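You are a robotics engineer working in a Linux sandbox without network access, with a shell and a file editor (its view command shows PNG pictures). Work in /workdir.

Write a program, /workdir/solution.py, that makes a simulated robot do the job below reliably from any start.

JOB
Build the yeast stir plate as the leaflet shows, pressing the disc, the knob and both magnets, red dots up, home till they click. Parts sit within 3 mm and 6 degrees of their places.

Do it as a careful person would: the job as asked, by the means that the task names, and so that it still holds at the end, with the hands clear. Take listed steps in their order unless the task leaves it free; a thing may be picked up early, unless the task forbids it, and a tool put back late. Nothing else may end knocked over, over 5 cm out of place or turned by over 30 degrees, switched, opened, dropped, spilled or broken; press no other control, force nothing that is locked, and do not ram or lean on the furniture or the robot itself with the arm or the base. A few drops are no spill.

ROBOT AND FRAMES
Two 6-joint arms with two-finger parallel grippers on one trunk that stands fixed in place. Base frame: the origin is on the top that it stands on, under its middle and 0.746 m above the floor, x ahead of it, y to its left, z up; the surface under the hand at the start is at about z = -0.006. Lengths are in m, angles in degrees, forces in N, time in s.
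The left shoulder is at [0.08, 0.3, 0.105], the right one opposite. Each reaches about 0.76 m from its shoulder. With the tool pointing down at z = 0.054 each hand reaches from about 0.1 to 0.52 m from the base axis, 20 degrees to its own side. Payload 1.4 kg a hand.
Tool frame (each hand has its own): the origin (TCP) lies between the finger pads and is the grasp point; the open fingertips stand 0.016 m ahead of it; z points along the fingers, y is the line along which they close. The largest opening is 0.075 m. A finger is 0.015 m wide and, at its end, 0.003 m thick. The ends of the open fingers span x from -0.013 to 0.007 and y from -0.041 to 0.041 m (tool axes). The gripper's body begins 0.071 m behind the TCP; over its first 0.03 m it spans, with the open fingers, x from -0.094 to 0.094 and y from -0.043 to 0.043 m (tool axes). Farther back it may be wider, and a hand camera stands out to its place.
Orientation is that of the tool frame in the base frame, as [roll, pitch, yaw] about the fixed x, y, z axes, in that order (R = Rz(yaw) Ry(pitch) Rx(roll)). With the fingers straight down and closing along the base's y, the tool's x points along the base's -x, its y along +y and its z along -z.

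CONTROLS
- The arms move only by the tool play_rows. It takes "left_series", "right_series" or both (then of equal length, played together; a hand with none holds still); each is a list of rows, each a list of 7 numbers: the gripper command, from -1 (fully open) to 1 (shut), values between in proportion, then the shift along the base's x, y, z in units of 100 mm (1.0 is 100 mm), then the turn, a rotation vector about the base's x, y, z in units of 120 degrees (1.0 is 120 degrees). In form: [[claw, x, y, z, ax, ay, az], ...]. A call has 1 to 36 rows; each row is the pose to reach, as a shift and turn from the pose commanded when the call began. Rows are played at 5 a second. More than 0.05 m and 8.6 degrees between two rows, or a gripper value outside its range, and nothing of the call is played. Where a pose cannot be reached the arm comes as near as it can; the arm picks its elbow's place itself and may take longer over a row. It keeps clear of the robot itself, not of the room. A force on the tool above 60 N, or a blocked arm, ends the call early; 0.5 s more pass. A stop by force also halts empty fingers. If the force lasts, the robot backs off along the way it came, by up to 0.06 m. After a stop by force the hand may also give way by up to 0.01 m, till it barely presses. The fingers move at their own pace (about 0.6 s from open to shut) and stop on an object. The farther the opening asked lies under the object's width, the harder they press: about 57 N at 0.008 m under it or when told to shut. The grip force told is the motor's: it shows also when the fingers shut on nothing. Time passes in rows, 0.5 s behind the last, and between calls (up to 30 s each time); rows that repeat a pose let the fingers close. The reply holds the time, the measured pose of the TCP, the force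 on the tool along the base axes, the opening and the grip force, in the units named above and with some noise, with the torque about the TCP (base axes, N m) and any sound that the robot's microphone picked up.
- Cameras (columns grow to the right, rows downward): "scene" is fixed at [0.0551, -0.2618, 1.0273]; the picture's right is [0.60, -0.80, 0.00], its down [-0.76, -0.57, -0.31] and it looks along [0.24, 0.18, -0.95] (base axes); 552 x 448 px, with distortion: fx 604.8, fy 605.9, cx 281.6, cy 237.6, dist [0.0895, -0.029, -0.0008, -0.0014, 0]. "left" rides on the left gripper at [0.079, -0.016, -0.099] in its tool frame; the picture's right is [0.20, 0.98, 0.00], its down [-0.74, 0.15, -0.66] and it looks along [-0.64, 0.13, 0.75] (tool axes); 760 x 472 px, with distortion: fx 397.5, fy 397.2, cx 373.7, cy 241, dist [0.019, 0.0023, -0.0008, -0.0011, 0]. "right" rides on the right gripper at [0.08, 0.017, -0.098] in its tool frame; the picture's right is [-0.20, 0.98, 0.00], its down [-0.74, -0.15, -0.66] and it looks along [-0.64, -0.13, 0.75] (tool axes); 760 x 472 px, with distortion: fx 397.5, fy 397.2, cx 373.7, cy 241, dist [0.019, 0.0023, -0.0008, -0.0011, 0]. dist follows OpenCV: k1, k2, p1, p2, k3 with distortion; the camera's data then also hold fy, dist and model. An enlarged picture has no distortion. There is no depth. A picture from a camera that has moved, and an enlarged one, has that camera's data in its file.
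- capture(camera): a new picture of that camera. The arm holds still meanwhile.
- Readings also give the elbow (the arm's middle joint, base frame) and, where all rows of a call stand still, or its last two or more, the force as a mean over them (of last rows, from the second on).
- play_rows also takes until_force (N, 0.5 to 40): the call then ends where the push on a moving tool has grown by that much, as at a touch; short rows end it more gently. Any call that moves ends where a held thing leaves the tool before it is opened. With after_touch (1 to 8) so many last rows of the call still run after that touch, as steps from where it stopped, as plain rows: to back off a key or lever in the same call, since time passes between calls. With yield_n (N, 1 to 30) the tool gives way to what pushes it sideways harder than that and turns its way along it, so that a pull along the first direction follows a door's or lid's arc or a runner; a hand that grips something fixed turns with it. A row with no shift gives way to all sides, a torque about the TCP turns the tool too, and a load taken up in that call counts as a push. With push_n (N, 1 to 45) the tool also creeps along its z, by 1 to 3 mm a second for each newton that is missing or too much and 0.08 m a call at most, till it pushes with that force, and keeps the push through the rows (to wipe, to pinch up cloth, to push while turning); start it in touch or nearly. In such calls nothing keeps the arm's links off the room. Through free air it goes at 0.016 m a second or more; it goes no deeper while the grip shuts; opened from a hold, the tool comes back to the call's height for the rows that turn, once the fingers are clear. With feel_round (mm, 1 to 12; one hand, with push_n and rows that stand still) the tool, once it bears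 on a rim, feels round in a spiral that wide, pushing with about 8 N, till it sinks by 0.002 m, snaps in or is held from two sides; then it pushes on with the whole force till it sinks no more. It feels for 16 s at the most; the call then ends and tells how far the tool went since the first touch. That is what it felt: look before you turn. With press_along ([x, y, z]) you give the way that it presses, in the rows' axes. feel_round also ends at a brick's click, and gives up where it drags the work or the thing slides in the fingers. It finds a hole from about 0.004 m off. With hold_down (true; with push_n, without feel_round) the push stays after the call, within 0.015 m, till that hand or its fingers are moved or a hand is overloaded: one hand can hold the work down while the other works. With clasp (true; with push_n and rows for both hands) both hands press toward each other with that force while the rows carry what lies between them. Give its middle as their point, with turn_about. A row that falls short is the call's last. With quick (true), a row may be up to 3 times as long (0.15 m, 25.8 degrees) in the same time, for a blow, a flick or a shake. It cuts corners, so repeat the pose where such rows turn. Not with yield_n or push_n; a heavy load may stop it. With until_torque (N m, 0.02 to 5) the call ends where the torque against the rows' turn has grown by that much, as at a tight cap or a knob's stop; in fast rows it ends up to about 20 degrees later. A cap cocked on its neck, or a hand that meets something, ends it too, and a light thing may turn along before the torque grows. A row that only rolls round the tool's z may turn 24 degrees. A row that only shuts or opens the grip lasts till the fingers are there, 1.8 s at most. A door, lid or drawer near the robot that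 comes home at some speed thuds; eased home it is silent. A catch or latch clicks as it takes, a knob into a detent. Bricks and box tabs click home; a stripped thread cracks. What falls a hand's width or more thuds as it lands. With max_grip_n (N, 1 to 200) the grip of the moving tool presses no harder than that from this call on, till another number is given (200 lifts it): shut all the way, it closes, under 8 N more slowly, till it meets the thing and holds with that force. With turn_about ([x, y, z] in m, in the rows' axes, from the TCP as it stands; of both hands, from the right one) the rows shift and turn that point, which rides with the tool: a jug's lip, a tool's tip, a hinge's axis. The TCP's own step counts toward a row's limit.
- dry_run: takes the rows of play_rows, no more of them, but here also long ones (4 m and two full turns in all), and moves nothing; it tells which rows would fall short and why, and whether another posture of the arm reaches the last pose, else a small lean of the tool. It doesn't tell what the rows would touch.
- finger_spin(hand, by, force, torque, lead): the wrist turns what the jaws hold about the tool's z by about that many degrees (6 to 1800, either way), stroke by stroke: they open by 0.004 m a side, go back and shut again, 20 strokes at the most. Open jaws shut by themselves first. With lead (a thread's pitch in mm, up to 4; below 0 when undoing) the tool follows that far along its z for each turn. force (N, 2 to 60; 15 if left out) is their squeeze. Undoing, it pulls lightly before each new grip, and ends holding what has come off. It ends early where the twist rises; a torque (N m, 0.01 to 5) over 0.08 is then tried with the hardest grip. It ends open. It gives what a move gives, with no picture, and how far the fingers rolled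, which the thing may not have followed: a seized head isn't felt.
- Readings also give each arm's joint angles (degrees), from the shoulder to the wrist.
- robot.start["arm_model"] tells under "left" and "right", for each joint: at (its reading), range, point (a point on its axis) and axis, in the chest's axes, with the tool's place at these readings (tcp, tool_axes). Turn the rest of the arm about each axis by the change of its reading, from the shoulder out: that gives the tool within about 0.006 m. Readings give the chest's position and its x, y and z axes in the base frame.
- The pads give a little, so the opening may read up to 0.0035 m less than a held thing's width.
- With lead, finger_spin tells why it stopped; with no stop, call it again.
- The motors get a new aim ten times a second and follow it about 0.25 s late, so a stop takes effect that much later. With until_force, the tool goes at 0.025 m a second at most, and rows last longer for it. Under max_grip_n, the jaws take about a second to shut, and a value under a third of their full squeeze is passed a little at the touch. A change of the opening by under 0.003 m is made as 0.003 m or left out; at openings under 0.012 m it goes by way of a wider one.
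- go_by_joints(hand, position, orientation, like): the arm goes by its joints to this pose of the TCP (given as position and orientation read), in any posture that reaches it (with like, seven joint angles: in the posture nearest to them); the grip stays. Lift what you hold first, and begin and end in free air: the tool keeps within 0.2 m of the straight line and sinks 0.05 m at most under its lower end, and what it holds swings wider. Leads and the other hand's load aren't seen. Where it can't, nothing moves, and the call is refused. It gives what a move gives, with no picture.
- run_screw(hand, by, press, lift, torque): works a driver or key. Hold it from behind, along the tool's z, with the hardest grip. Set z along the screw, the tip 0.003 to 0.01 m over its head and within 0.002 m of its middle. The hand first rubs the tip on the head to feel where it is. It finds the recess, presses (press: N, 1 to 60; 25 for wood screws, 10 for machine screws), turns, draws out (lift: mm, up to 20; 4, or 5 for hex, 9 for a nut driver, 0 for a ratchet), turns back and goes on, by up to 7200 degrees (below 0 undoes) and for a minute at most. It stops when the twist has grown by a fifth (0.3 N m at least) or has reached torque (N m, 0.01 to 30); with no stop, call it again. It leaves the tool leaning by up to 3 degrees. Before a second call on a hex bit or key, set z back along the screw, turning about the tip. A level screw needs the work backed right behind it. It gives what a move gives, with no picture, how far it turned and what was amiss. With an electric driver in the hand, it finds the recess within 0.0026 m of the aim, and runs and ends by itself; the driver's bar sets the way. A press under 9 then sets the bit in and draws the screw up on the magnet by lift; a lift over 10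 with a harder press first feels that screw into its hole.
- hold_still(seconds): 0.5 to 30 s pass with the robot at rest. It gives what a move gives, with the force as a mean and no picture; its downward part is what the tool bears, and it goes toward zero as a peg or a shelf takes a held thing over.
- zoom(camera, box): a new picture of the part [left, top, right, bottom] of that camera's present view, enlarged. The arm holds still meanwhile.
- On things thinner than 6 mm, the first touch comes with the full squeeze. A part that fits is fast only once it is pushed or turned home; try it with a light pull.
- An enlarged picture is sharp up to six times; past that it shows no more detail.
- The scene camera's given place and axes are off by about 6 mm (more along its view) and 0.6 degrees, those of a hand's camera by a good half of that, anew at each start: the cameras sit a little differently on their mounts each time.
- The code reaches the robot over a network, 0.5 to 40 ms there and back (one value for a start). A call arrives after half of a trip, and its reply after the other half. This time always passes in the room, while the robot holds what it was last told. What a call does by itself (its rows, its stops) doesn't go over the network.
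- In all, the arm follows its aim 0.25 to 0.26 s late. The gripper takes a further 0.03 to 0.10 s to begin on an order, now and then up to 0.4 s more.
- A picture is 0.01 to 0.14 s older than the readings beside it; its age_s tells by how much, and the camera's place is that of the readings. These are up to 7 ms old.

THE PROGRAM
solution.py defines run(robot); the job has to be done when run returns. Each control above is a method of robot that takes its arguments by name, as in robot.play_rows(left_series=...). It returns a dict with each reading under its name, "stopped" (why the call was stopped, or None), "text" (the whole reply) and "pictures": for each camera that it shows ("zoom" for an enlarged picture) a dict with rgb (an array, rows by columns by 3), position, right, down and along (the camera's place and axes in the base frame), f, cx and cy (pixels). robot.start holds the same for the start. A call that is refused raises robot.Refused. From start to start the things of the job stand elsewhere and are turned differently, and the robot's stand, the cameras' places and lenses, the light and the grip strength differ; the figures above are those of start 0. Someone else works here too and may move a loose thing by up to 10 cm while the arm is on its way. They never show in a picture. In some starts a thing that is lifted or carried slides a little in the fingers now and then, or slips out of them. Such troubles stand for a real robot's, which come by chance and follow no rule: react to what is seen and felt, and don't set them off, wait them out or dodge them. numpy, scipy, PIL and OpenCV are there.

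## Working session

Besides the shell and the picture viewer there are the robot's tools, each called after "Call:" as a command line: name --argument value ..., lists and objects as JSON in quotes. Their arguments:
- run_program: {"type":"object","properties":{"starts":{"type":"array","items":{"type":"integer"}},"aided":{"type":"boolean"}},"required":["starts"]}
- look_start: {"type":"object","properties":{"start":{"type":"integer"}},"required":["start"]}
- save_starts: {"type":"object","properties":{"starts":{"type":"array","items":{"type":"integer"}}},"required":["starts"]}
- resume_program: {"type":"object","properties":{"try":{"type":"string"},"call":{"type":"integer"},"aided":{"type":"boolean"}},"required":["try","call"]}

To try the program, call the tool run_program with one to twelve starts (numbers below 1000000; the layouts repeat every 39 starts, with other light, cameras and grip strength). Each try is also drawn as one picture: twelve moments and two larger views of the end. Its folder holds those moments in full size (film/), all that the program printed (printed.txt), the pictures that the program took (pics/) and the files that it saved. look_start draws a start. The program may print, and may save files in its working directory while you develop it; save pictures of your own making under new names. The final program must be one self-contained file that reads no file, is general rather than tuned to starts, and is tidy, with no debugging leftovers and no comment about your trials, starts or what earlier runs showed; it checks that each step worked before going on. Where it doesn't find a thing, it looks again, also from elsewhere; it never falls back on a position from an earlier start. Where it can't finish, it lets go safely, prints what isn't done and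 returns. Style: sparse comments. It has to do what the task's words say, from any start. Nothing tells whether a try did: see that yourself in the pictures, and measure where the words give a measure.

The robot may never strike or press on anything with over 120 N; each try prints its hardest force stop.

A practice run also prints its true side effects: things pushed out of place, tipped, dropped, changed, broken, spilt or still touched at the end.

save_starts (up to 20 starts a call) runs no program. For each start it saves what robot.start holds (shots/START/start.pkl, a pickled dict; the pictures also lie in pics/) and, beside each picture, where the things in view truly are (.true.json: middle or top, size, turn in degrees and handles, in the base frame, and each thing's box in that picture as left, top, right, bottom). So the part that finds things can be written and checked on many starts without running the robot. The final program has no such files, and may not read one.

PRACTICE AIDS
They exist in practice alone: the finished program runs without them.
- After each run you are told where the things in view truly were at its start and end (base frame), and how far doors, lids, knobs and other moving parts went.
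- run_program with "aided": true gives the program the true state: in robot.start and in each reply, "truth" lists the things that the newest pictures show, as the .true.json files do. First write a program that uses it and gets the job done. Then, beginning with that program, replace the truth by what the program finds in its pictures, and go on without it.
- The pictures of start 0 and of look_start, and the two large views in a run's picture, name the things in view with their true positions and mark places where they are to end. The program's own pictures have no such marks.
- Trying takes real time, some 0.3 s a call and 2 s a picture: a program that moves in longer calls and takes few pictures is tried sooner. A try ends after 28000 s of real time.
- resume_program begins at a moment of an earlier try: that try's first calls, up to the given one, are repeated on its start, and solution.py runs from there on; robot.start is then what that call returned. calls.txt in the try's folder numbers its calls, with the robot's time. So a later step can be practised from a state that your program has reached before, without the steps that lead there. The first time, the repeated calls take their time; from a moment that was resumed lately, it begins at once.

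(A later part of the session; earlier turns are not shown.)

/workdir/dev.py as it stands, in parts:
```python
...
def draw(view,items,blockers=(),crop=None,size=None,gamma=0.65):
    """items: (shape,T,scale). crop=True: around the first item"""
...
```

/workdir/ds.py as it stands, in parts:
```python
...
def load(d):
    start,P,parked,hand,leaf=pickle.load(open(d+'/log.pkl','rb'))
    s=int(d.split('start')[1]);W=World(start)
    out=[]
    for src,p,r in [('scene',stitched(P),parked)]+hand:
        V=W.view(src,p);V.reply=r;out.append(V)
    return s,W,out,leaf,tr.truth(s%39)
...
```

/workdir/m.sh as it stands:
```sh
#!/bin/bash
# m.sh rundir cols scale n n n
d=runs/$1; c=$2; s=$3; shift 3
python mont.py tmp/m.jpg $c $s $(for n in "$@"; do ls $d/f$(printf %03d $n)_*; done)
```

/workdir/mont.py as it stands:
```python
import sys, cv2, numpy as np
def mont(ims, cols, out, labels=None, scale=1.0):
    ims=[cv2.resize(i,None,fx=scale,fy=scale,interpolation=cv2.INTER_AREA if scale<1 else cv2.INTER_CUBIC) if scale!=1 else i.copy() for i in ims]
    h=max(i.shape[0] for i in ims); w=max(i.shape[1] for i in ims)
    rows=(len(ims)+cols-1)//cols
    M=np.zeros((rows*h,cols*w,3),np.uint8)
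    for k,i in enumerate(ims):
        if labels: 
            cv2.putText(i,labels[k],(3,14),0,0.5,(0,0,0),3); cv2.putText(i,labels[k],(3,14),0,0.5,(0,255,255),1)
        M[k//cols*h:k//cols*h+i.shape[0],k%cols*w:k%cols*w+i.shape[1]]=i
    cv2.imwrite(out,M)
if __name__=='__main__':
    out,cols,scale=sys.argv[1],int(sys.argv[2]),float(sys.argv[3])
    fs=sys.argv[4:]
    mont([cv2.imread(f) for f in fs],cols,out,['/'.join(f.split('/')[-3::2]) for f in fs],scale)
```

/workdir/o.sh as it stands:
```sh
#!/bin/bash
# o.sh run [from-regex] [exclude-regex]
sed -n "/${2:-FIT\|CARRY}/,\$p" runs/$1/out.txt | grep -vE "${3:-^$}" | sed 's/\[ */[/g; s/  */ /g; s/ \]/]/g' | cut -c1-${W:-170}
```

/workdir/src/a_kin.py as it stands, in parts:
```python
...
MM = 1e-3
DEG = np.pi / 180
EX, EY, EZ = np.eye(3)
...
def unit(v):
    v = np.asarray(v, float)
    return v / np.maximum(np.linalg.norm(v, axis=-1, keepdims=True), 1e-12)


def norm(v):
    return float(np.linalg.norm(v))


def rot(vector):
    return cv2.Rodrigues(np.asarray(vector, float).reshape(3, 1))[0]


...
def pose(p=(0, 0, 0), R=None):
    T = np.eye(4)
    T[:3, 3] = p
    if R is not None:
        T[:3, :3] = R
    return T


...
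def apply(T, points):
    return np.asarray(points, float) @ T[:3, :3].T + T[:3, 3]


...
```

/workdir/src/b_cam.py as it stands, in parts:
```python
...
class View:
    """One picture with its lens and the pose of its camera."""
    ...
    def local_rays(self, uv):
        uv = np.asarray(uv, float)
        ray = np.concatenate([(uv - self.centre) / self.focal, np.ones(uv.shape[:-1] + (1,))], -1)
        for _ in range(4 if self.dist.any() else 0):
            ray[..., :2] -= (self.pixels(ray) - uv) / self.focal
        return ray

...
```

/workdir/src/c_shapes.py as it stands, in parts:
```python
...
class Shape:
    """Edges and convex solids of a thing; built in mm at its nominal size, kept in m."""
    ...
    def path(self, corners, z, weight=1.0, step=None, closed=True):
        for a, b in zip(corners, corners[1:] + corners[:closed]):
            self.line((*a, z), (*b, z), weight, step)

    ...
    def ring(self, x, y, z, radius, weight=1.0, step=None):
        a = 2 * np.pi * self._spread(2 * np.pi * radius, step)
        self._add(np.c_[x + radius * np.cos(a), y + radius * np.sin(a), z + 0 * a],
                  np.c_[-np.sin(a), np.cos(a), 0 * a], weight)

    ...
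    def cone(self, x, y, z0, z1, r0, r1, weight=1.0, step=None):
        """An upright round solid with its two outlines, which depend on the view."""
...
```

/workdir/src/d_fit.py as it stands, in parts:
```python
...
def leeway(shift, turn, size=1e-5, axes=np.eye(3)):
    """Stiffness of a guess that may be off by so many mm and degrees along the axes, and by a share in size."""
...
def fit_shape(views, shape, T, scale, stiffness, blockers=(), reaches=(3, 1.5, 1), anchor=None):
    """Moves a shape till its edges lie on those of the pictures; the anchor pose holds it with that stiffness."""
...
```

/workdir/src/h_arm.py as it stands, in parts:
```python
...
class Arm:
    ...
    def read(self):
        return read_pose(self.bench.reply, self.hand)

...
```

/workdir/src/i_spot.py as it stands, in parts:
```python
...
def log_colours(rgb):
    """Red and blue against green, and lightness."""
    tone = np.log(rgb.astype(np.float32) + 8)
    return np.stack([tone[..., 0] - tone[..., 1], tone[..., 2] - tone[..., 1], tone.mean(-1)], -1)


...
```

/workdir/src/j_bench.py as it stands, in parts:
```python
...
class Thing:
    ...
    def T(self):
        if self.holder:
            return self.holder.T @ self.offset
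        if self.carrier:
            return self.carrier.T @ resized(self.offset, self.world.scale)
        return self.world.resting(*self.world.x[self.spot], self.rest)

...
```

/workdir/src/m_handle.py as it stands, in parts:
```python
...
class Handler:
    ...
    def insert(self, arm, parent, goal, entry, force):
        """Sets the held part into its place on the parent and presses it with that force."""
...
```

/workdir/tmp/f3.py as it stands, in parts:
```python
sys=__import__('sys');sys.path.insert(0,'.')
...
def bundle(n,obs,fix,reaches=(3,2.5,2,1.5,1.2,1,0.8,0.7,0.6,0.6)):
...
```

```bash
cd /workdir && ./o.sh 022_start0 "CARRY magnet" "  fit f|register|state" | head -150
```

```text
237|280 CARRY magnet right 2.344 [0.18 -0.05 -0.]
240|295 magnet f081 [0.43 -0.13] k 0 0.89 rival 0.75 lying 0.89 up 0.24
240|295 pick magnet [-0.97 -0.94 0.16] [0. 0. -3.4]
243|298 magnet f082 [0.43 -0.13] k 0 0.89 rival 0.73 lying 0.89 up 0.25
243|298 pick magnet [-1.1 -1.14 0.24] [0. 0. -3.55]
257|309 width 10.0 11.62 [0.77 0.6 -0.22]
261|316 held f083 magnet 0.92 n46 [0.65 0.37 0.01] [0. -1.87 -0.11]
273|326 put [-0.53 0.65 4.51] [-0.6 0.6 14.4]
278|331 magnet f084 [0.18 -0.06] k 0 0.88 rival 0.74 lying 0.88 up 0.41
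278|331 transfer magnet 2 25 0.504
278|331 CARRY magnet right 1.984 [0.23 -0.06 -0.01]
280|335 magnet f085 [0.18 -0.06] k 1 0.89 rival 0.43 lying 0.89 up 0.57
280|335 pick magnet [-0.1 2.77 -0.13] [0. -0. 1.63]
283|338 magnet f086 [0.18 -0.06] k 1 0.88 rival 0.34 lying 0.88 up 0.44
283|338 pick magnet [-1.44 4.53 0.07] [-0. 0. 0.32]
297|350 width 9.9 11.619 [3.2 -0.05 -0.09]
301|357 held f087 magnet 0.99 n47 [1.25 -0.56 0.04] [0.03 0.35 0.45]
305|362 put [1.13 0.49 -1.36] [-1.8 -0.9 2.]
310|366 magnet f088 [0.23 -0.06] k 36 0.81 rival 0.16 lying 0.20 up 0.81
310|366 FIT magnet right 1.216 -0.0
312|373 magnet f089 [0.23 -0.06] k 36 0.82 rival 0.19 lying 0.26 up 0.82
312|373 pick magnet [0.61 -1.1 -0.05] [0. 0. 0.]
315|376 magnet f090 [0.23 -0.06] k 36 0.82 rival 0.19 lying 0.28 up 0.82
315|376 pick magnet [0.55 -0.98 -0.04] [0. 0. 0.]
325|384 width 9.9 11.616 [-0.54 0.01 -0.44]
329|391 held f091 magnet 0.99 n37 [0.21 -0.61 -2.74] [0.02 0.96 0.01]
337|397 held f093 magnet 0.97 n36 [-0.06 -0.01 0.04] [-0. -0.49 -0.01]
337|397 line [-0.5 -0.51 -9.15] [-0.23 0.34 0.13]
337|397 TRUTH magnet(-13.1,-0.4 z46.5 yaw-123 tilt1)
339|397 held f095 magnet 0.98 n36 [0.02 0.2 -0.01] [0.04 -0.31 0.01]
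339|397 line [-0.3 -0.27 -8.99] [-0.07 0.02 0.18]
339|397 TRUTH magnet(-13.1,-0.4 z46.5 yaw-123 tilt1)
346|404 lowered [0.12 0.19 2.75] [-0.4 -0.4 4.6]
347|405 press [0.11 0.1 2.55] [1.3 1.3 9.2]
348|407 press [-0.1 0.1 2.45] [-0.5 1.5 11.5]
349|408 press [-0.22 0.1 2.41] [0.2 1.9 14.]
350|410 press [-0.14 0.61 1.47] [0.9 2.7 16.7]
351|412 press [-0.06 1.02 1.08] [-0.4 1.9 18.3]
352|413 press [-0.17 1.32 0.94] [-0.6 3.3 23.]
360|420 SEATED magnet [-0.02 0.08 -0.33] [-0.06 0.04 0.01] False
360|420 TRUTH magnet(-15.9,1.2 z33.1 yaw-114 tilt42)
360|420 SETBACK the magnet is not in its seat
372|428 magnet f102 [0.38 -0.] k 29 0.87 rival 0.78 lying 0.87 up 0.27
374|433 magnet f103 [0.55 0.54] k 21 0.58 rival 0.58 lying 0.58 up 0.00
374|433 magnet f104 [0.57 0.53] k 4 0.56 rival 0.51 lying 0.56 up 0.00
376|436 magnet f105 [0.57 0.52] k 21 0.66 rival 0.60 lying 0.66 up 0.00
378|441 magnet f106 [0.57 0.52] k 16 0.25 rival 0.25 lying 0.28 up 0.00
379|441 magnet f107 [0.57 0.52] k 16 0.25 rival 0.26 lying 0.28 up 0.00
380|441 magnet f108 [0.65 0.14] k 12 0.76 rival 0.76 lying 0.76 up 0.00
380|441 REPLAN the magnet is not where it was
382|448 magnet f109 [0.65 0.14] k 9 0.81 rival 0.81 lying 0.81 up 0.00
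382|448 SETBACK no grip reaches the magnet
394|454 magnet f113 [0.38 -0.] k 29 0.87 rival 0.78 lying 0.87 up 0.27
396|462 magnet f114 [0.65 0.13] k 9 0.84 rival 0.84 lying 0.84 up 0.00
396|462 SETBACK no grip reaches the magnet
408|469 magnet f118 [0.38 -0.] k 29 0.87 rival 0.77 lying 0.87 up 0.27
410|477 magnet f119 [0.65 0.13] k 9 0.84 rival 0.84 lying 0.84 up 0.00
410|477 SETBACK no grip reaches the magnet
422|483 magnet f123 [0.38 -0.] k 29 0.87 rival 0.78 lying 0.87 up 0.27
424|491 magnet f124 [0.65 0.13] k 9 0.83 rival 0.83 lying 0.83 up 0.00
424|491 SETBACK no grip reaches the magnet
436|498 magnet f128 [0.38 -0.] k 29 0.87 rival 0.78 lying 0.87 up 0.27
445|498 magnet f132 [0.38 -0.] k 29 0.87 rival 0.78 lying 0.87 up 0.27
446|498 TRUTH board(-0.8,46.7 z6.2 yaw-180 tilt0) fan(0.7,0.1 z10.3 yaw-90 tilt0) disc(0.7,0.1 z28.9 yaw-180 tilt0) magnet(-15.9,1.3 z33.1 yaw-114 tilt42)
446|498 END cpu 68.03
```

```bash
cd /workdir && ls runs/022_start0 | sed -n 85,104p | tr '\n' ' '; ls runs/022_start0/pics | tail -130 | head -40 | tr '\n' ' '; ./m.sh 022_start0 3 1 91 94 95 96 97 98
```

```text
f084_magnet.jpg f085_magnet.jpg f086_magnet.jpg f087_held.jpg f088_magnet.jpg f089_magnet.jpg f090_magnet.jpg f091_held.jpg f092_case.jpg f093_held.jpg f094_case.jpg f095_held.jpg f096_case.jpg f097_case.jpg f098_magnet.jpg f099_case.jpg f100_top.jpg f101_knob.jpg f102_magnet.jpg f103_magnet.jpg 398_zoom.json 398_zoom.png 399_zoom.json 399_zoom.png 403_zoom.json 403_zoom.png 404_zoom.json 404_zoom.png 405_zoom.json 405_zoom.png 406_zoom.json 406_zoom.png 407_zoom.json 407_zoom.png 408_zoom.json 408_zoom.png 409_zoom.json 409_zoom.png 410_zoom.json 410_zoom.png 411_zoom.json 411_zoom.png 413_left.json 413_left.png 415_left.json 415_left.png 417_zoom.json 417_zoom.png 418_zoom.json 418_zoom.png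 419_left.json 419_left.png 422_zoom.json 422_zoom.png 426_zoom.json 426_zoom.png 427_zoom.json 427_zoom.png 428_zoom.json 428_zoom.png 
```

View /workdir/tmp/m.jpg

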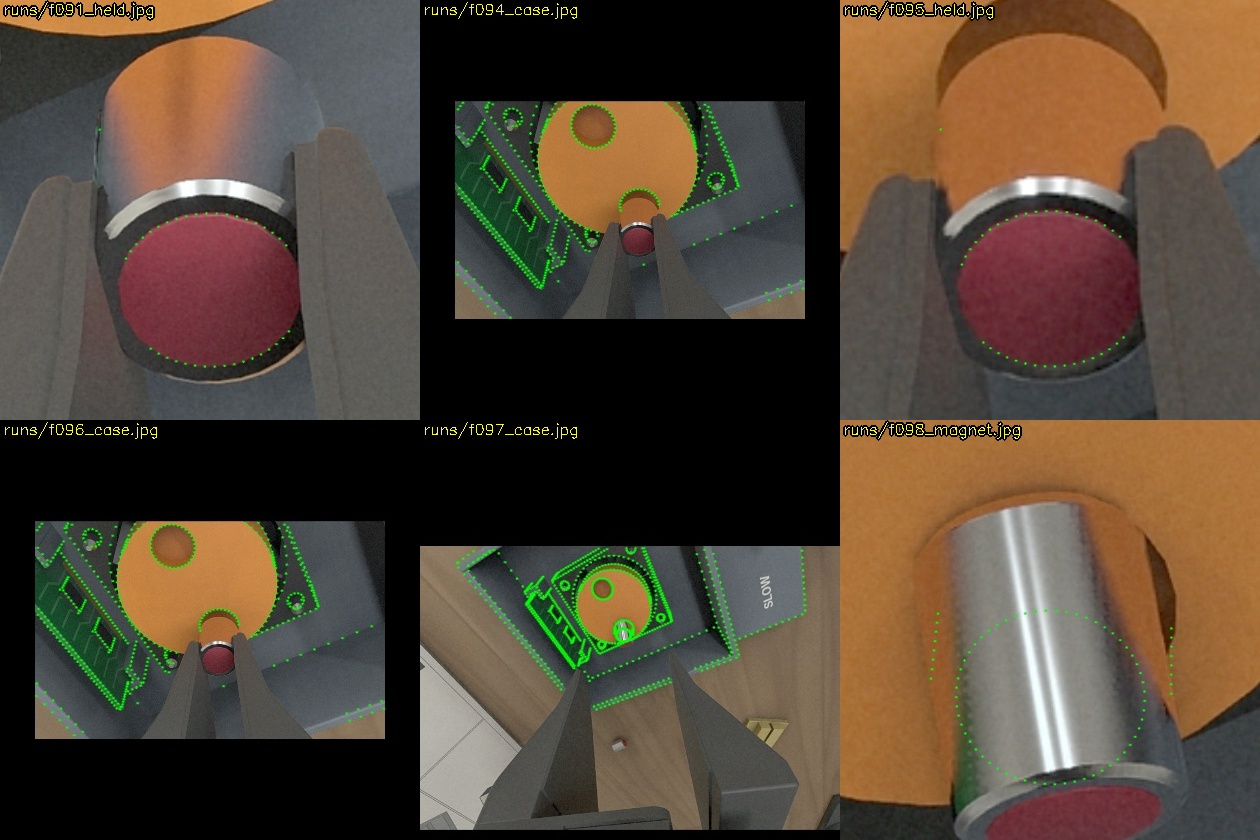

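```bash
cd /workdir && ./m.sh 022_start0 6 0.8 83 84 85 86 87 90; ls runs/022_start0/film; ./o.sh 022_start0 "FIT board" "  fit f|register|state" | grep -E "lowered|press|SEATED|FIT|held|pick|TEXT" | head -60
```

```text
00_0s.png
01_18s.png
02_47s.png
03_74s.png
04_99s.png
05_124s.png
06_173s.png
07_220s.png
08_274s.png
09_340s.png
10_420s.png
11_505s.png
36|69 FIT board right 2.013 -0.0
38|74 pick board [-2.55 0.2 1.53] [0. 0. 0.11]
41|77 pick board [-2.55 0.71 1.36] [0. 0. 0.08]
48|88 held f042 board 0.86 n91 [-0.55 0.01 0.17] [0.26 0.49 0.46]
61|98 held f044 board 0.85 n89 [-0.21 -0.08 0.1] [-0.07 0.01 -0.38]
64|99 held f046 board 0.85 n88 [-0.08 -0.08 0.2] [0.01 -0.06 -0.18]
70|105 lowered [0. 0.23 18.55] [1.6 0.1 3.8]
92|130 held f048 board 0.84 n89 [-0.03 0.19 0.22] [-0.06 -0.15 0.12]
108|144 lowered [0.04 -0.82 -0.8] [-4.7 -1.9 2.3]
109|146 press [0.04 -0.51 -0.78] [-0.8 -0.1 6.7]
117|153 SEATED board [0.34 0.12 -0.33] [0.04 -0.92 -0.05] False
117|153 FIT fan right 1.001 -0.0
119|161 pick fan [-1.25 0.67 2.01] [0. 0. 0.26]
133|173 FIT fan right 1.002 -0.0
135|183 pick fan [-1.14 0.81 1.38] [0. 0. 0.24]
138|185 pick fan [-1.3 0.87 1.62] [0. 0. 0.24]
145|198 held f063 fan 0.93 n222 [-0.11 -0.11 -0.52] [0.17 -0.61 -0.19]
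154|204 held f065 fan 0.91 n217 [0.29 0.2 0.44] [-0.02 -0.02 0.04]
162|209 held f067 fan 0.90 n215 [-0.36 -0.01 -0.19] [-0.05 0.07 0.07]
180|225 lowered [0.72 0.36 0.3] [3.2 2.1 7.1]
188|232 SEATED fan [-0.01 0.13 0.53] [0.07 -0.28 0.03] False
188|232 FIT disc left 1.989 24.0
191|240 pick disc [2.05 -1.95 -0.37] [0. 0. -0.31]
194|243 pick disc [2.38 -1.71 -0.75] [-0. -0. -0.3]
210|260 held f073 disc 0.98 n150 [0.03 0.15 0.56] [-0.21 -1.65 -0.91]
218|265 held f075 disc 0.95 n147 [-0.47 0.07 -0.22] [-0.01 -0.04 -0.03]
222|268 held f077 disc 0.95 n146 [0.21 -0.11 0.2] [-0.02 0.01 0.02]
227|272 TEXT ['heard: snap']
229|274 lowered [-0.1 0.17 -0.08] [0.7 -1.3 2.6]
237|280 SEATED disc [-0.02 0.22 0.17] [0.01 0.03 0.05] True
240|295 pick magnet [-0.97 -0.94 0.16] [0. 0. -3.4]
243|298 pick magnet [-1.1 -1.14 0.24] [0. 0. -3.55]
261|316 held f083 magnet 0.92 n46 [0.65 0.37 0.01] [0. -1.87 -0.11]
280|335 pick magnet [-0.1 2.77 -0.13] [0. -0. 1.63]
283|338 pick magnet [-1.44 4.53 0.07] [-0. 0. 0.32]
301|357 held f087 magnet 0.99 n47 [1.25 -0.56 0.04] [0.03 0.35 0.45]
310|366 FIT magnet right 1.216 -0.0
312|373 pick magnet [0.61 -1.1 -0.05] [0. 0. 0.]
315|376 pick magnet [0.55 -0.98 -0.04] [0. 0. 0.]
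329|391 held f091 magnet 0.99 n37 [0.21 -0.61 -2.74] [0.02 0.96 0.01]
337|397 held f093 magnet 0.97 n36 [-0.06 -0.01 0.04] [-0. -0.49 -0.01]
339|397 held f095 magnet 0.98 n36 [0.02 0.2 -0.01] [0.04 -0.31 0.01]
346|404 lowered [0.12 0.19 2.75] [-0.4 -0.4 4.6]
347|405 press [0.11 0.1 2.55] [1.3 1.3 9.2]
348|407 press [-0.1 0.1 2.45] [-0.5 1.5 11.5]
349|408 press [-0.22 0.1 2.41] [0.2 1.9 14.]
350|410 press [-0.14 0.61 1.47] [0.9 2.7 16.7]
351|412 press [-0.06 1.02 1.08] [-0.4 1.9 18.3]
352|413 press [-0.17 1.32 0.94] [-0.6 3.3 23.]
360|420 SEATED magnet [-0.02 0.08 -0.33] [-0.06 0.04 0.01] False
```

View /workdir/tmp/m.jpg

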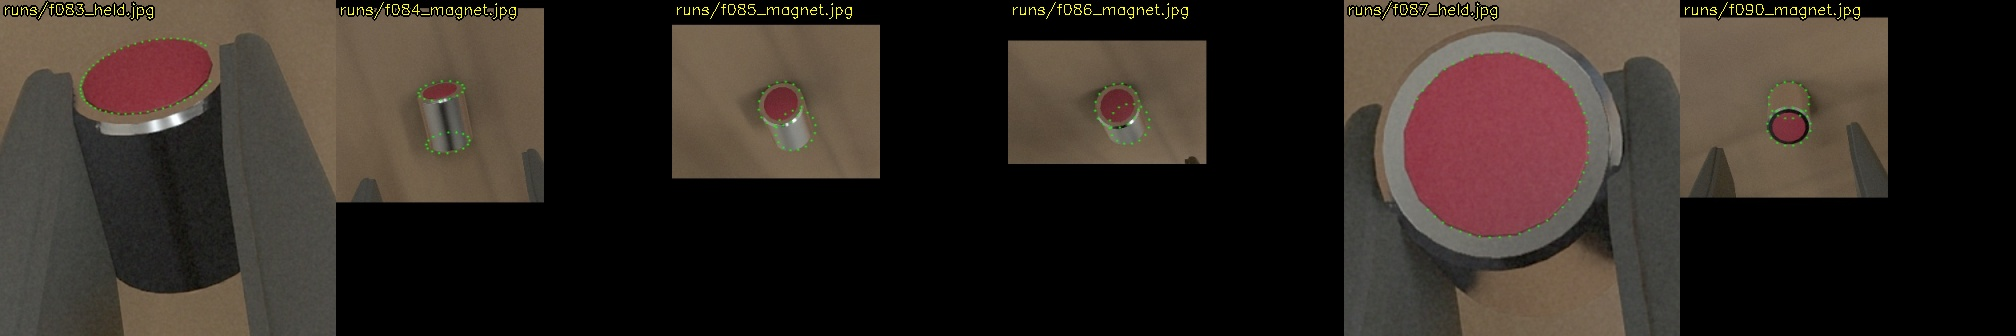

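View /workdir/runs/022_start0/film/09_340s.png

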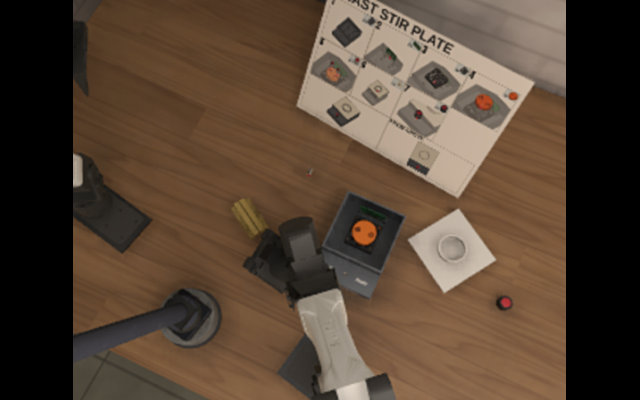

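```bash
cd /workdir && sed -n 258,278p runs/022_start0/calls.txt | cut -c1-220
```

```text
258 310.8 s play_rows
259 311.9 s play_rows
260 315.7 s play_rows
261 315.7 s zoom
262 317.3 s play_rows
263 318.0 s play_rows
264 318.7 s play_rows
265 319.4 s play_rows
266 320.1 s play_rows
267 320.9 s play_rows
268 321.6 s play_rows
269 322.3 s play_rows
270 323.0 s play_rows
271 323.8 s play_rows
272 324.5 s play_rows
273 326.0 s play_rows
274 327.4 s play_rows
275 328.5 s play_rows
276 329.8 s play_rows
277 330.9 s play_rows
278 330.9 s zoom
```

```bash
cd /workdir && cat dev.py | head -60; python - <<'E'
import json,glob
for s in (0,1,2,3,4,5):
    t=json.load(open(glob.glob(f'shots/{s}/pics/*scene.true.json')[0]))
    t=t['things'] if isinstance(t,dict) else t
    print([(x['name'],x['size']) for x in t if x['name'] in('magnet','stir plate case')])
E
ls runs/022_start0/pics | grep -E "^(240|243|261|278|280|283|301|310|312|315|329|337|339|360)_"| tr '\n' ' '; cat runs/022_start0/pics/329_zoom.json; cat tmp/f3.py | head -50
```

```text
import sys,glob,pickle,os
import numpy as np, cv2
from mont import mont
np.set_printoptions(precision=2,suppress=True,linewidth=170)
for f in sorted(glob.glob('/workdir/src/[a-w]_*.py')): exec(compile(open(f).read(),f,'exec'))
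exec(compile(open('/workdir/src/x_dev.py').read(),'x_dev','exec')); DBG['out']=sys.stdout; DBG['save']=False
def draw(view,items,blockers=(),crop=None,size=None,gamma=0.65):
    """items: (shape,T,scale). crop=True: around the first item"""
    im=(255*(view.rgb[...,::-1]/255.)**gamma).astype(np.uint8)
    x0=y0=0;k=1.0
    if crop:
        uv=view.project(apply(items[0][1],items[0][0].corners*items[0][2]))
        uv=np.clip(uv,0,view.size)
        c=(uv.min(0)+uv.max(0))/2;h=max((uv.max(0)-uv.min(0)).max()/2*crop,10)
        x0,y0=c-h;k=size/(2*h)
        im=cv2.warpAffine(im,np.array([[k,0,-k*x0],[0,k,-k*y0]]),(size,size),flags=cv2.INTER_CUBIC)
    im=np.ascontiguousarray(im)
    for j,(shape,T,scale) in enumerate(items):
        p=visible_edges(view,shape,T,scale,blockers)[0]
        for u in (view.project(p)-[x0,y0])*k:
            cv2.circle(im,(int(u[0]*16),int(u[1]*16)),11,[(0,255,0),(0,255,255),(255,0,255),(255,255,0)][j%4],-1,cv2.LINE_AA,4)
    return im
def readT(r,h): return pose(r[h+'_position'],Rotation.from_euler('xyz',r[h+'_orientation'],degrees=True).as_matrix())
SHORT={'stir plate case':'case','speed board':'board','fan':'fan','stir plate top':'top','magnet disc':'disc','magnet':'magnet','speed knob':'knob','slotted block':'block','leaflet':'leaflet','dried wort tub':'tub'}
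def true_scale(tr):
    v=[];
    for t in tr:
        n=SHORT.get(t['name'])
        for i,d in {'case':[(0,128),(1,178),(2,50)],'fan':[(0,60)],'board':[(0,56),(2,36)],'block':[(0,80),(1,44)],'top':[(0,128)]}.get(n,[]):
            v.append(((t['size'][i]*1000-.5)/d,(t['size'][i]*1000+.5)/d))
    v=np.array(v); return (v[:,0].max()+v[:,1].min())/2
def true_pose(t,sc):
    T=flat_pose(*t['centre'][:2],t['foot_top_z'][0],t['yaw']*DEG)
    if 'case' in t['name']: T=T@pose((0,25*MM*sc,0))
    return T
def fingers(T,w):
    out=[]
    for a in(-1,1):
        out.append(hull_planes(np.array([(x,a*(w/2*1000+y),z) for x,y,z in[(8,-1,17),(-6,-1,17),(8,4,17),(-6,4,17),(8,-1,-70),(-88,-1,-70),(8,30,-70),(-88,30,-70),(8,30,-40),(-88,30,-40),(-88,-1,-40)]])*MM,3*MM))
    out.append(hull_planes(np.array([(x,y,z) for x in(-90,9) for y in (-50,50) for z in(-42,-90)])*MM,2*MM))
    return moved_solids(T,out)
[('stir plate case', [0.124, 0.172, 0.048]), ('magnet', [0.012, 0.011, 0.015]), ('magnet', [0.012, 0.011, 0.015])]
[('stir plate case', [0.128, 0.178, 0.05]), ('magnet', [0.012, 0.012, 0.015]), ('magnet', [0.012, 0.012, 0.015])]
[('stir plate case', [0.121, 0.169, 0.047]), ('magnet', [0.011, 0.011, 0.014]), ('magnet', [0.011, 0.011, 0.014])]
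[('stir plate case', [0.133, 0.186, 0.052]), ('magnet', [0.013, 0.012, 0.016]), ('magnet', [0.013, 0.012, 0.016])]
[('stir plate case', [0.124, 0.172, 0.048]), ('magnet', [0.012, 0.011, 0.015]), ('magnet', [0.012, 0.011, 0.015])]
[('stir plate case', [0.122, 0.169, 0.048]), ('magnet', [0.011, 0.011, 0.014]), ('magnet', [0.011, 0.011, 0.014])]
240_zoom.json 240_zoom.png 312_zoom.json 312_zoom.png sys=__import__('sys');sys.path.insert(0,'.')
from dev import *
import inspect
OBS=[list(o)+[[]] for o in pickle.load(open('tmp/obs_scene.pkl','rb'))]+[list(o) for o in pickle.load(open('tmp/obs_hand.pkl','rb'))]
FIX={'case':['out'],'fan':['half'],'disc':['r'],'top':['half','top'],'knob':['top'],'board':['half','top'],'block':['hx']}
def bundle(n,obs,fix,reaches=(3,2.5,2,1.5,1.2,1,0.8,0.7,0.6,0.6)):
    fn=globals()[n+'_shape']; par={k:float(v.default) for k,v in inspect.signature(fn).parameters.items()}
    keys=[k for k in par if k not in fix]
    for reach in reaches:
        sh=fn(**par); alt=[]
        for k in keys:
            for eps in (1e-3,-1e-3):
                a=fn(**{**par,k:par[k]+eps})
                if len(a.samples)==len(sh.samples): break
            a.solids=[]
            alt.append((a,eps) if len(a.samples)==len(sh.samples) else (sh,1))
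        H=np.eye(len(keys))*1.0;g=np.zeros(len(keys));scs=[]
        for o in obs:
            if not isinstance(o[1],View): o[1]=View(o[1])
            _,V,T,sc,B=o
            f=fit_shape([V],sh,T,sc,leeway(10,3),B,reaches=(reach,)); o[2]=T=f.T; scs.append(f.score)
            J,off,st,w,noise,rp=edge_equations(V,sh,T,sc,B,reach)
            idx=visible_edges(V,sh,T,sc,B)[3]; eye=apply(inv(T),V.T[:3,3])/sc
            p0=sh.seen_from(eye)[0][idx]
            Jp=np.stack([(((a.seen_from(eye)[0][idx]-p0)/eps*sc)@T[:3,:3].T*J[:,:3]).sum(1) for a,eps in alt],1)
            sig=np.maximum(0.35*rp,noise); b=st*np.exp(-.5*(off/sig[:,None])**2); tot=b.sum(1); aim=(b*off).sum(1)/(tot+1e-9); tr=w*tot/(tot+.25)/sig**2
            A=np.c_[J[:,:6],Jp]; HH=A.T@(A*tr[:,None]); gg=A.T@(tr*aim)
            K=np.linalg.inv(HH[:6,:6]+leeway(10,3)[:6,:6])
            H+=HH[6:,6:]-HH[6:,:6]@K@HH[:6,6:]; g+=gg[6:]-HH[6:,:6]@K@gg[:6]
        d=np.linalg.solve(H,g)
        for k,x in zip(keys,d): par[k]+=x
    print(n,', '.join(f'{k}={v:.2f}' for k,v in par.items()),np.array(scs))
    return fn(**par)
if __name__=='__main__':
  ims=[]
  for n in sys.argv[1:]:
    obs=[o for o in OBS if o[0]==n]
    sh=bundle(n,obs,FIX[n])
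    ims+=[draw(o[1],[(sh,o[2],o[3])],o[4],crop=1.05,size=500) for o in (obs[4],)]
  mont(ims,4,'tmp/a.png')cat: runs/022_start0/pics/329_zoom.json: No such file or directory
```

```bash
cd /workdir && ls runs/022_start0/pics | grep png | sed -n '60,112p' | tr '\n' ' '; cat runs/022_start0/pics/312_zoom.json; grep -n "zoom" runs/022_start0/calls.txt | sed -n '55,80p' | tr '\n' ';'
```

```text
272_zoom.png 275_zoom.png 294_zoom.png 312_zoom.png 314_zoom.png 317_zoom.png 336_zoom.png 346_zoom.png 348_zoom.png 351_zoom.png 366_zoom.png 367_zoom.png 374_zoom.png 376_zoom.png 398_zoom.png 399_zoom.png 403_zoom.png 404_zoom.png 405_zoom.png 406_zoom.png 407_zoom.png 408_zoom.png 409_zoom.png 410_zoom.png 411_zoom.png 413_left.png 415_left.png 417_zoom.png 418_zoom.png 419_left.png 422_zoom.png 426_zoom.png 427_zoom.png 428_zoom.png 429_zoom.png 430_zoom.png 431_zoom.png 432_zoom.png 433_zoom.png 434_zoom.png 436_zoom.png 440_zoom.png 441_zoom.png 442_zoom.png 443_zoom.png 444_zoom.png 445_zoom.png 446_zoom.png 447_zoom.png 448_zoom.png 451_zoom.png 455_zoom.png 456_zoom.png {"position": [0.1672, -0.1463, 0.162], "right": [-0.9968, 0.0768, 0.0227], "down": [0.075, 0.7962, 0.6004], "along": [0.0281, 0.6002, -0.7994], "f": 1638.4, "cx": 412.7, "cy": 656.5, "age_s": 0.041}312:312 372.8 s zoom;315:315 375.8 s zoom;329:329 390.9 s zoom;330:330 391.0 s zoom;337:337 396.6 s zoom;339:339 397.4 s zoom;359:359 420.5 s zoom;360:360 421.0 s zoom;364:364 427.7 s zoom;365:365 427.7 s zoom;366:366 427.7 s zoom;367:367 427.7 s zoom;368:368 427.8 s zoom;369:369 427.8 s zoom;370:370 427.8 s zoom;371:371 427.8 s zoom;372:372 427.8 s zoom;378:378 441.4 s zoom;379:379 441.6 s zoom;382:382 447.9 s zoom;386:386 454.2 s zoom;387:387 454.2 s zoom;388:388 454.2 s zoom;389:389 454.2 s zoom;390:390 454.2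 s zoom;391:391 454.2 s zoom;
```

```bash
cd /workdir && cat > tmp/mg.py <<'E'
import sys;sys.path.insert(0,'.')
from dev import *
import json, inspect
from PIL import Image
def load(run,n):
    j=json.load(open(f'runs/{run}/pics/{n:03d}_zoom.json')); j['rgb']=np.array(Image.open(f'runs/{run}/pics/{n:03d}_zoom.png').convert('RGB')); return View(j)
def magnet_shape(r=6, h=15, c=0.5, rf=5.5, dot=4.5, dz=15.2):
    s = Shape(0.6)
    s.cone(0, 0, c, h-c, r, r, 0.7)
    s.cone(0, 0, 0, h, rf, rf, 0)
    s.ring(0,0,c,r,0.5); s.ring(0,0,h-c,r,0.5); s.ring(0,0,h,rf,0.5); s.ring(0,0,0,rf,0.5)
    s.ring(0, 0, dz, dot, step=0.4)
    return s
sc=0.968
OBS=[]
for n,kind in ((272,'l'),(275,'l'),(294,'l'),(312,'l'),(314,'l'),(317,'l'),(336,'t'),(346,'u'),(348,'u'),(351,'u'),(366,'u'),(374,'u'),(376,'u')):
    V=load('022_start0',n)
    lc=log_colours(cv2.GaussianBlur(V.rgb,(0,0),1)); m=((lc[...,0]>0.7)&(lc[...,1]>-0.15)).astype(np.uint8)
    k,lab,st,cen=cv2.connectedComponentsWithStats(m); i=1+st[1:,4].argmax()
    ray=unit(V.T[:3,:3]@V.local_rays(cen[i])); pts=np.argwhere(lab==i)[:,::-1].astype(np.float32)
    rr=unit(V.local_rays(pts)); a=2*np.sqrt(np.linalg.eigvalsh(np.cov(rr.T))[-1])
    p=V.T[:3,3]+ray*4.5*MM*sc/a
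    Rs=[rot(EZ*y*DEG)@rot(EX*(90 if kind=='l' else 17)*DEG) for y in range(0,360,10)] if kind!='u' else [np.eye(3)]
    fits=[fit_shape([V],magnet_shape(),pose(p-R[:,2]*15.2*MM*sc,R),sc,leeway(3,5),reaches=(1,0.6,0.4)) for R in Rs if R[:,2]@ray<0]
    f=max(fits,key=lambda f:f.count)
    OBS.append(['magnet',V,f.T,sc,[]])
src=open('tmp/f3.py').read()
exec(src[src.index('def bundle'):src.index("if __name__")])
sh=bundle('magnet',OBS,['r'],(0.5,0.4,0.3,0.3,0.25,0.25))
mont([draw(o[1],[(sh,o[2],o[3])],o[4],crop=1.15,size=330) for o in OBS[:12]],4,'tmp/a.png')
pickle.dump([(o[1].__dict__,o[2]) for o in OBS],open('tmp/obs_mag.pkl','wb'))
for o in OBS: print(norm(apply(o[2],EZ*7.5*MM*sc)-o[1].T[:3,3])/MM, apply(o[2],EZ*7.5*MM*sc)/MM)
E
export OMP_NUM_THREADS=1 OPENBLAS_NUM_THREADS=1; python tmp/mg.py
```

```text
magnet r=6.00, h=14.90, c=0.60, rf=5.53, dot=4.51, dz=14.96 [0.9  0.86 0.77 0.9  0.93 0.93 0.91 0.97 0.97 0.97 0.83 0.8  0.8 ]
180.22942742501584 [ 417.97 -145.45   -5.43]
157.37517436635866 [ 419.21 -145.03   -5.72]
141.858356401563 [172.39 -73.61  22.29]
177.50560378395838 [170.76 -75.66  -0.8 ]
155.29269657772446 [170.53 -66.72  -9.28]
144.01957732049507 [169.99 -64.9   -9.34]
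135.48621275889607 [235.33 -73.41  35.84]
179.5228206589266 [232.76 -76.11   1.98]
183.8587531950638 [215.79 -71.96  -0.02]
158.8847515598071 [216.99 -71.05   0.28]
140.57312074207374 [ 317.77 -166.67   67.69]
140.7678066661623 [ 318.61 -166.26   41.76]
140.3607965937223 [ 318.19 -167.14   42.34]
```

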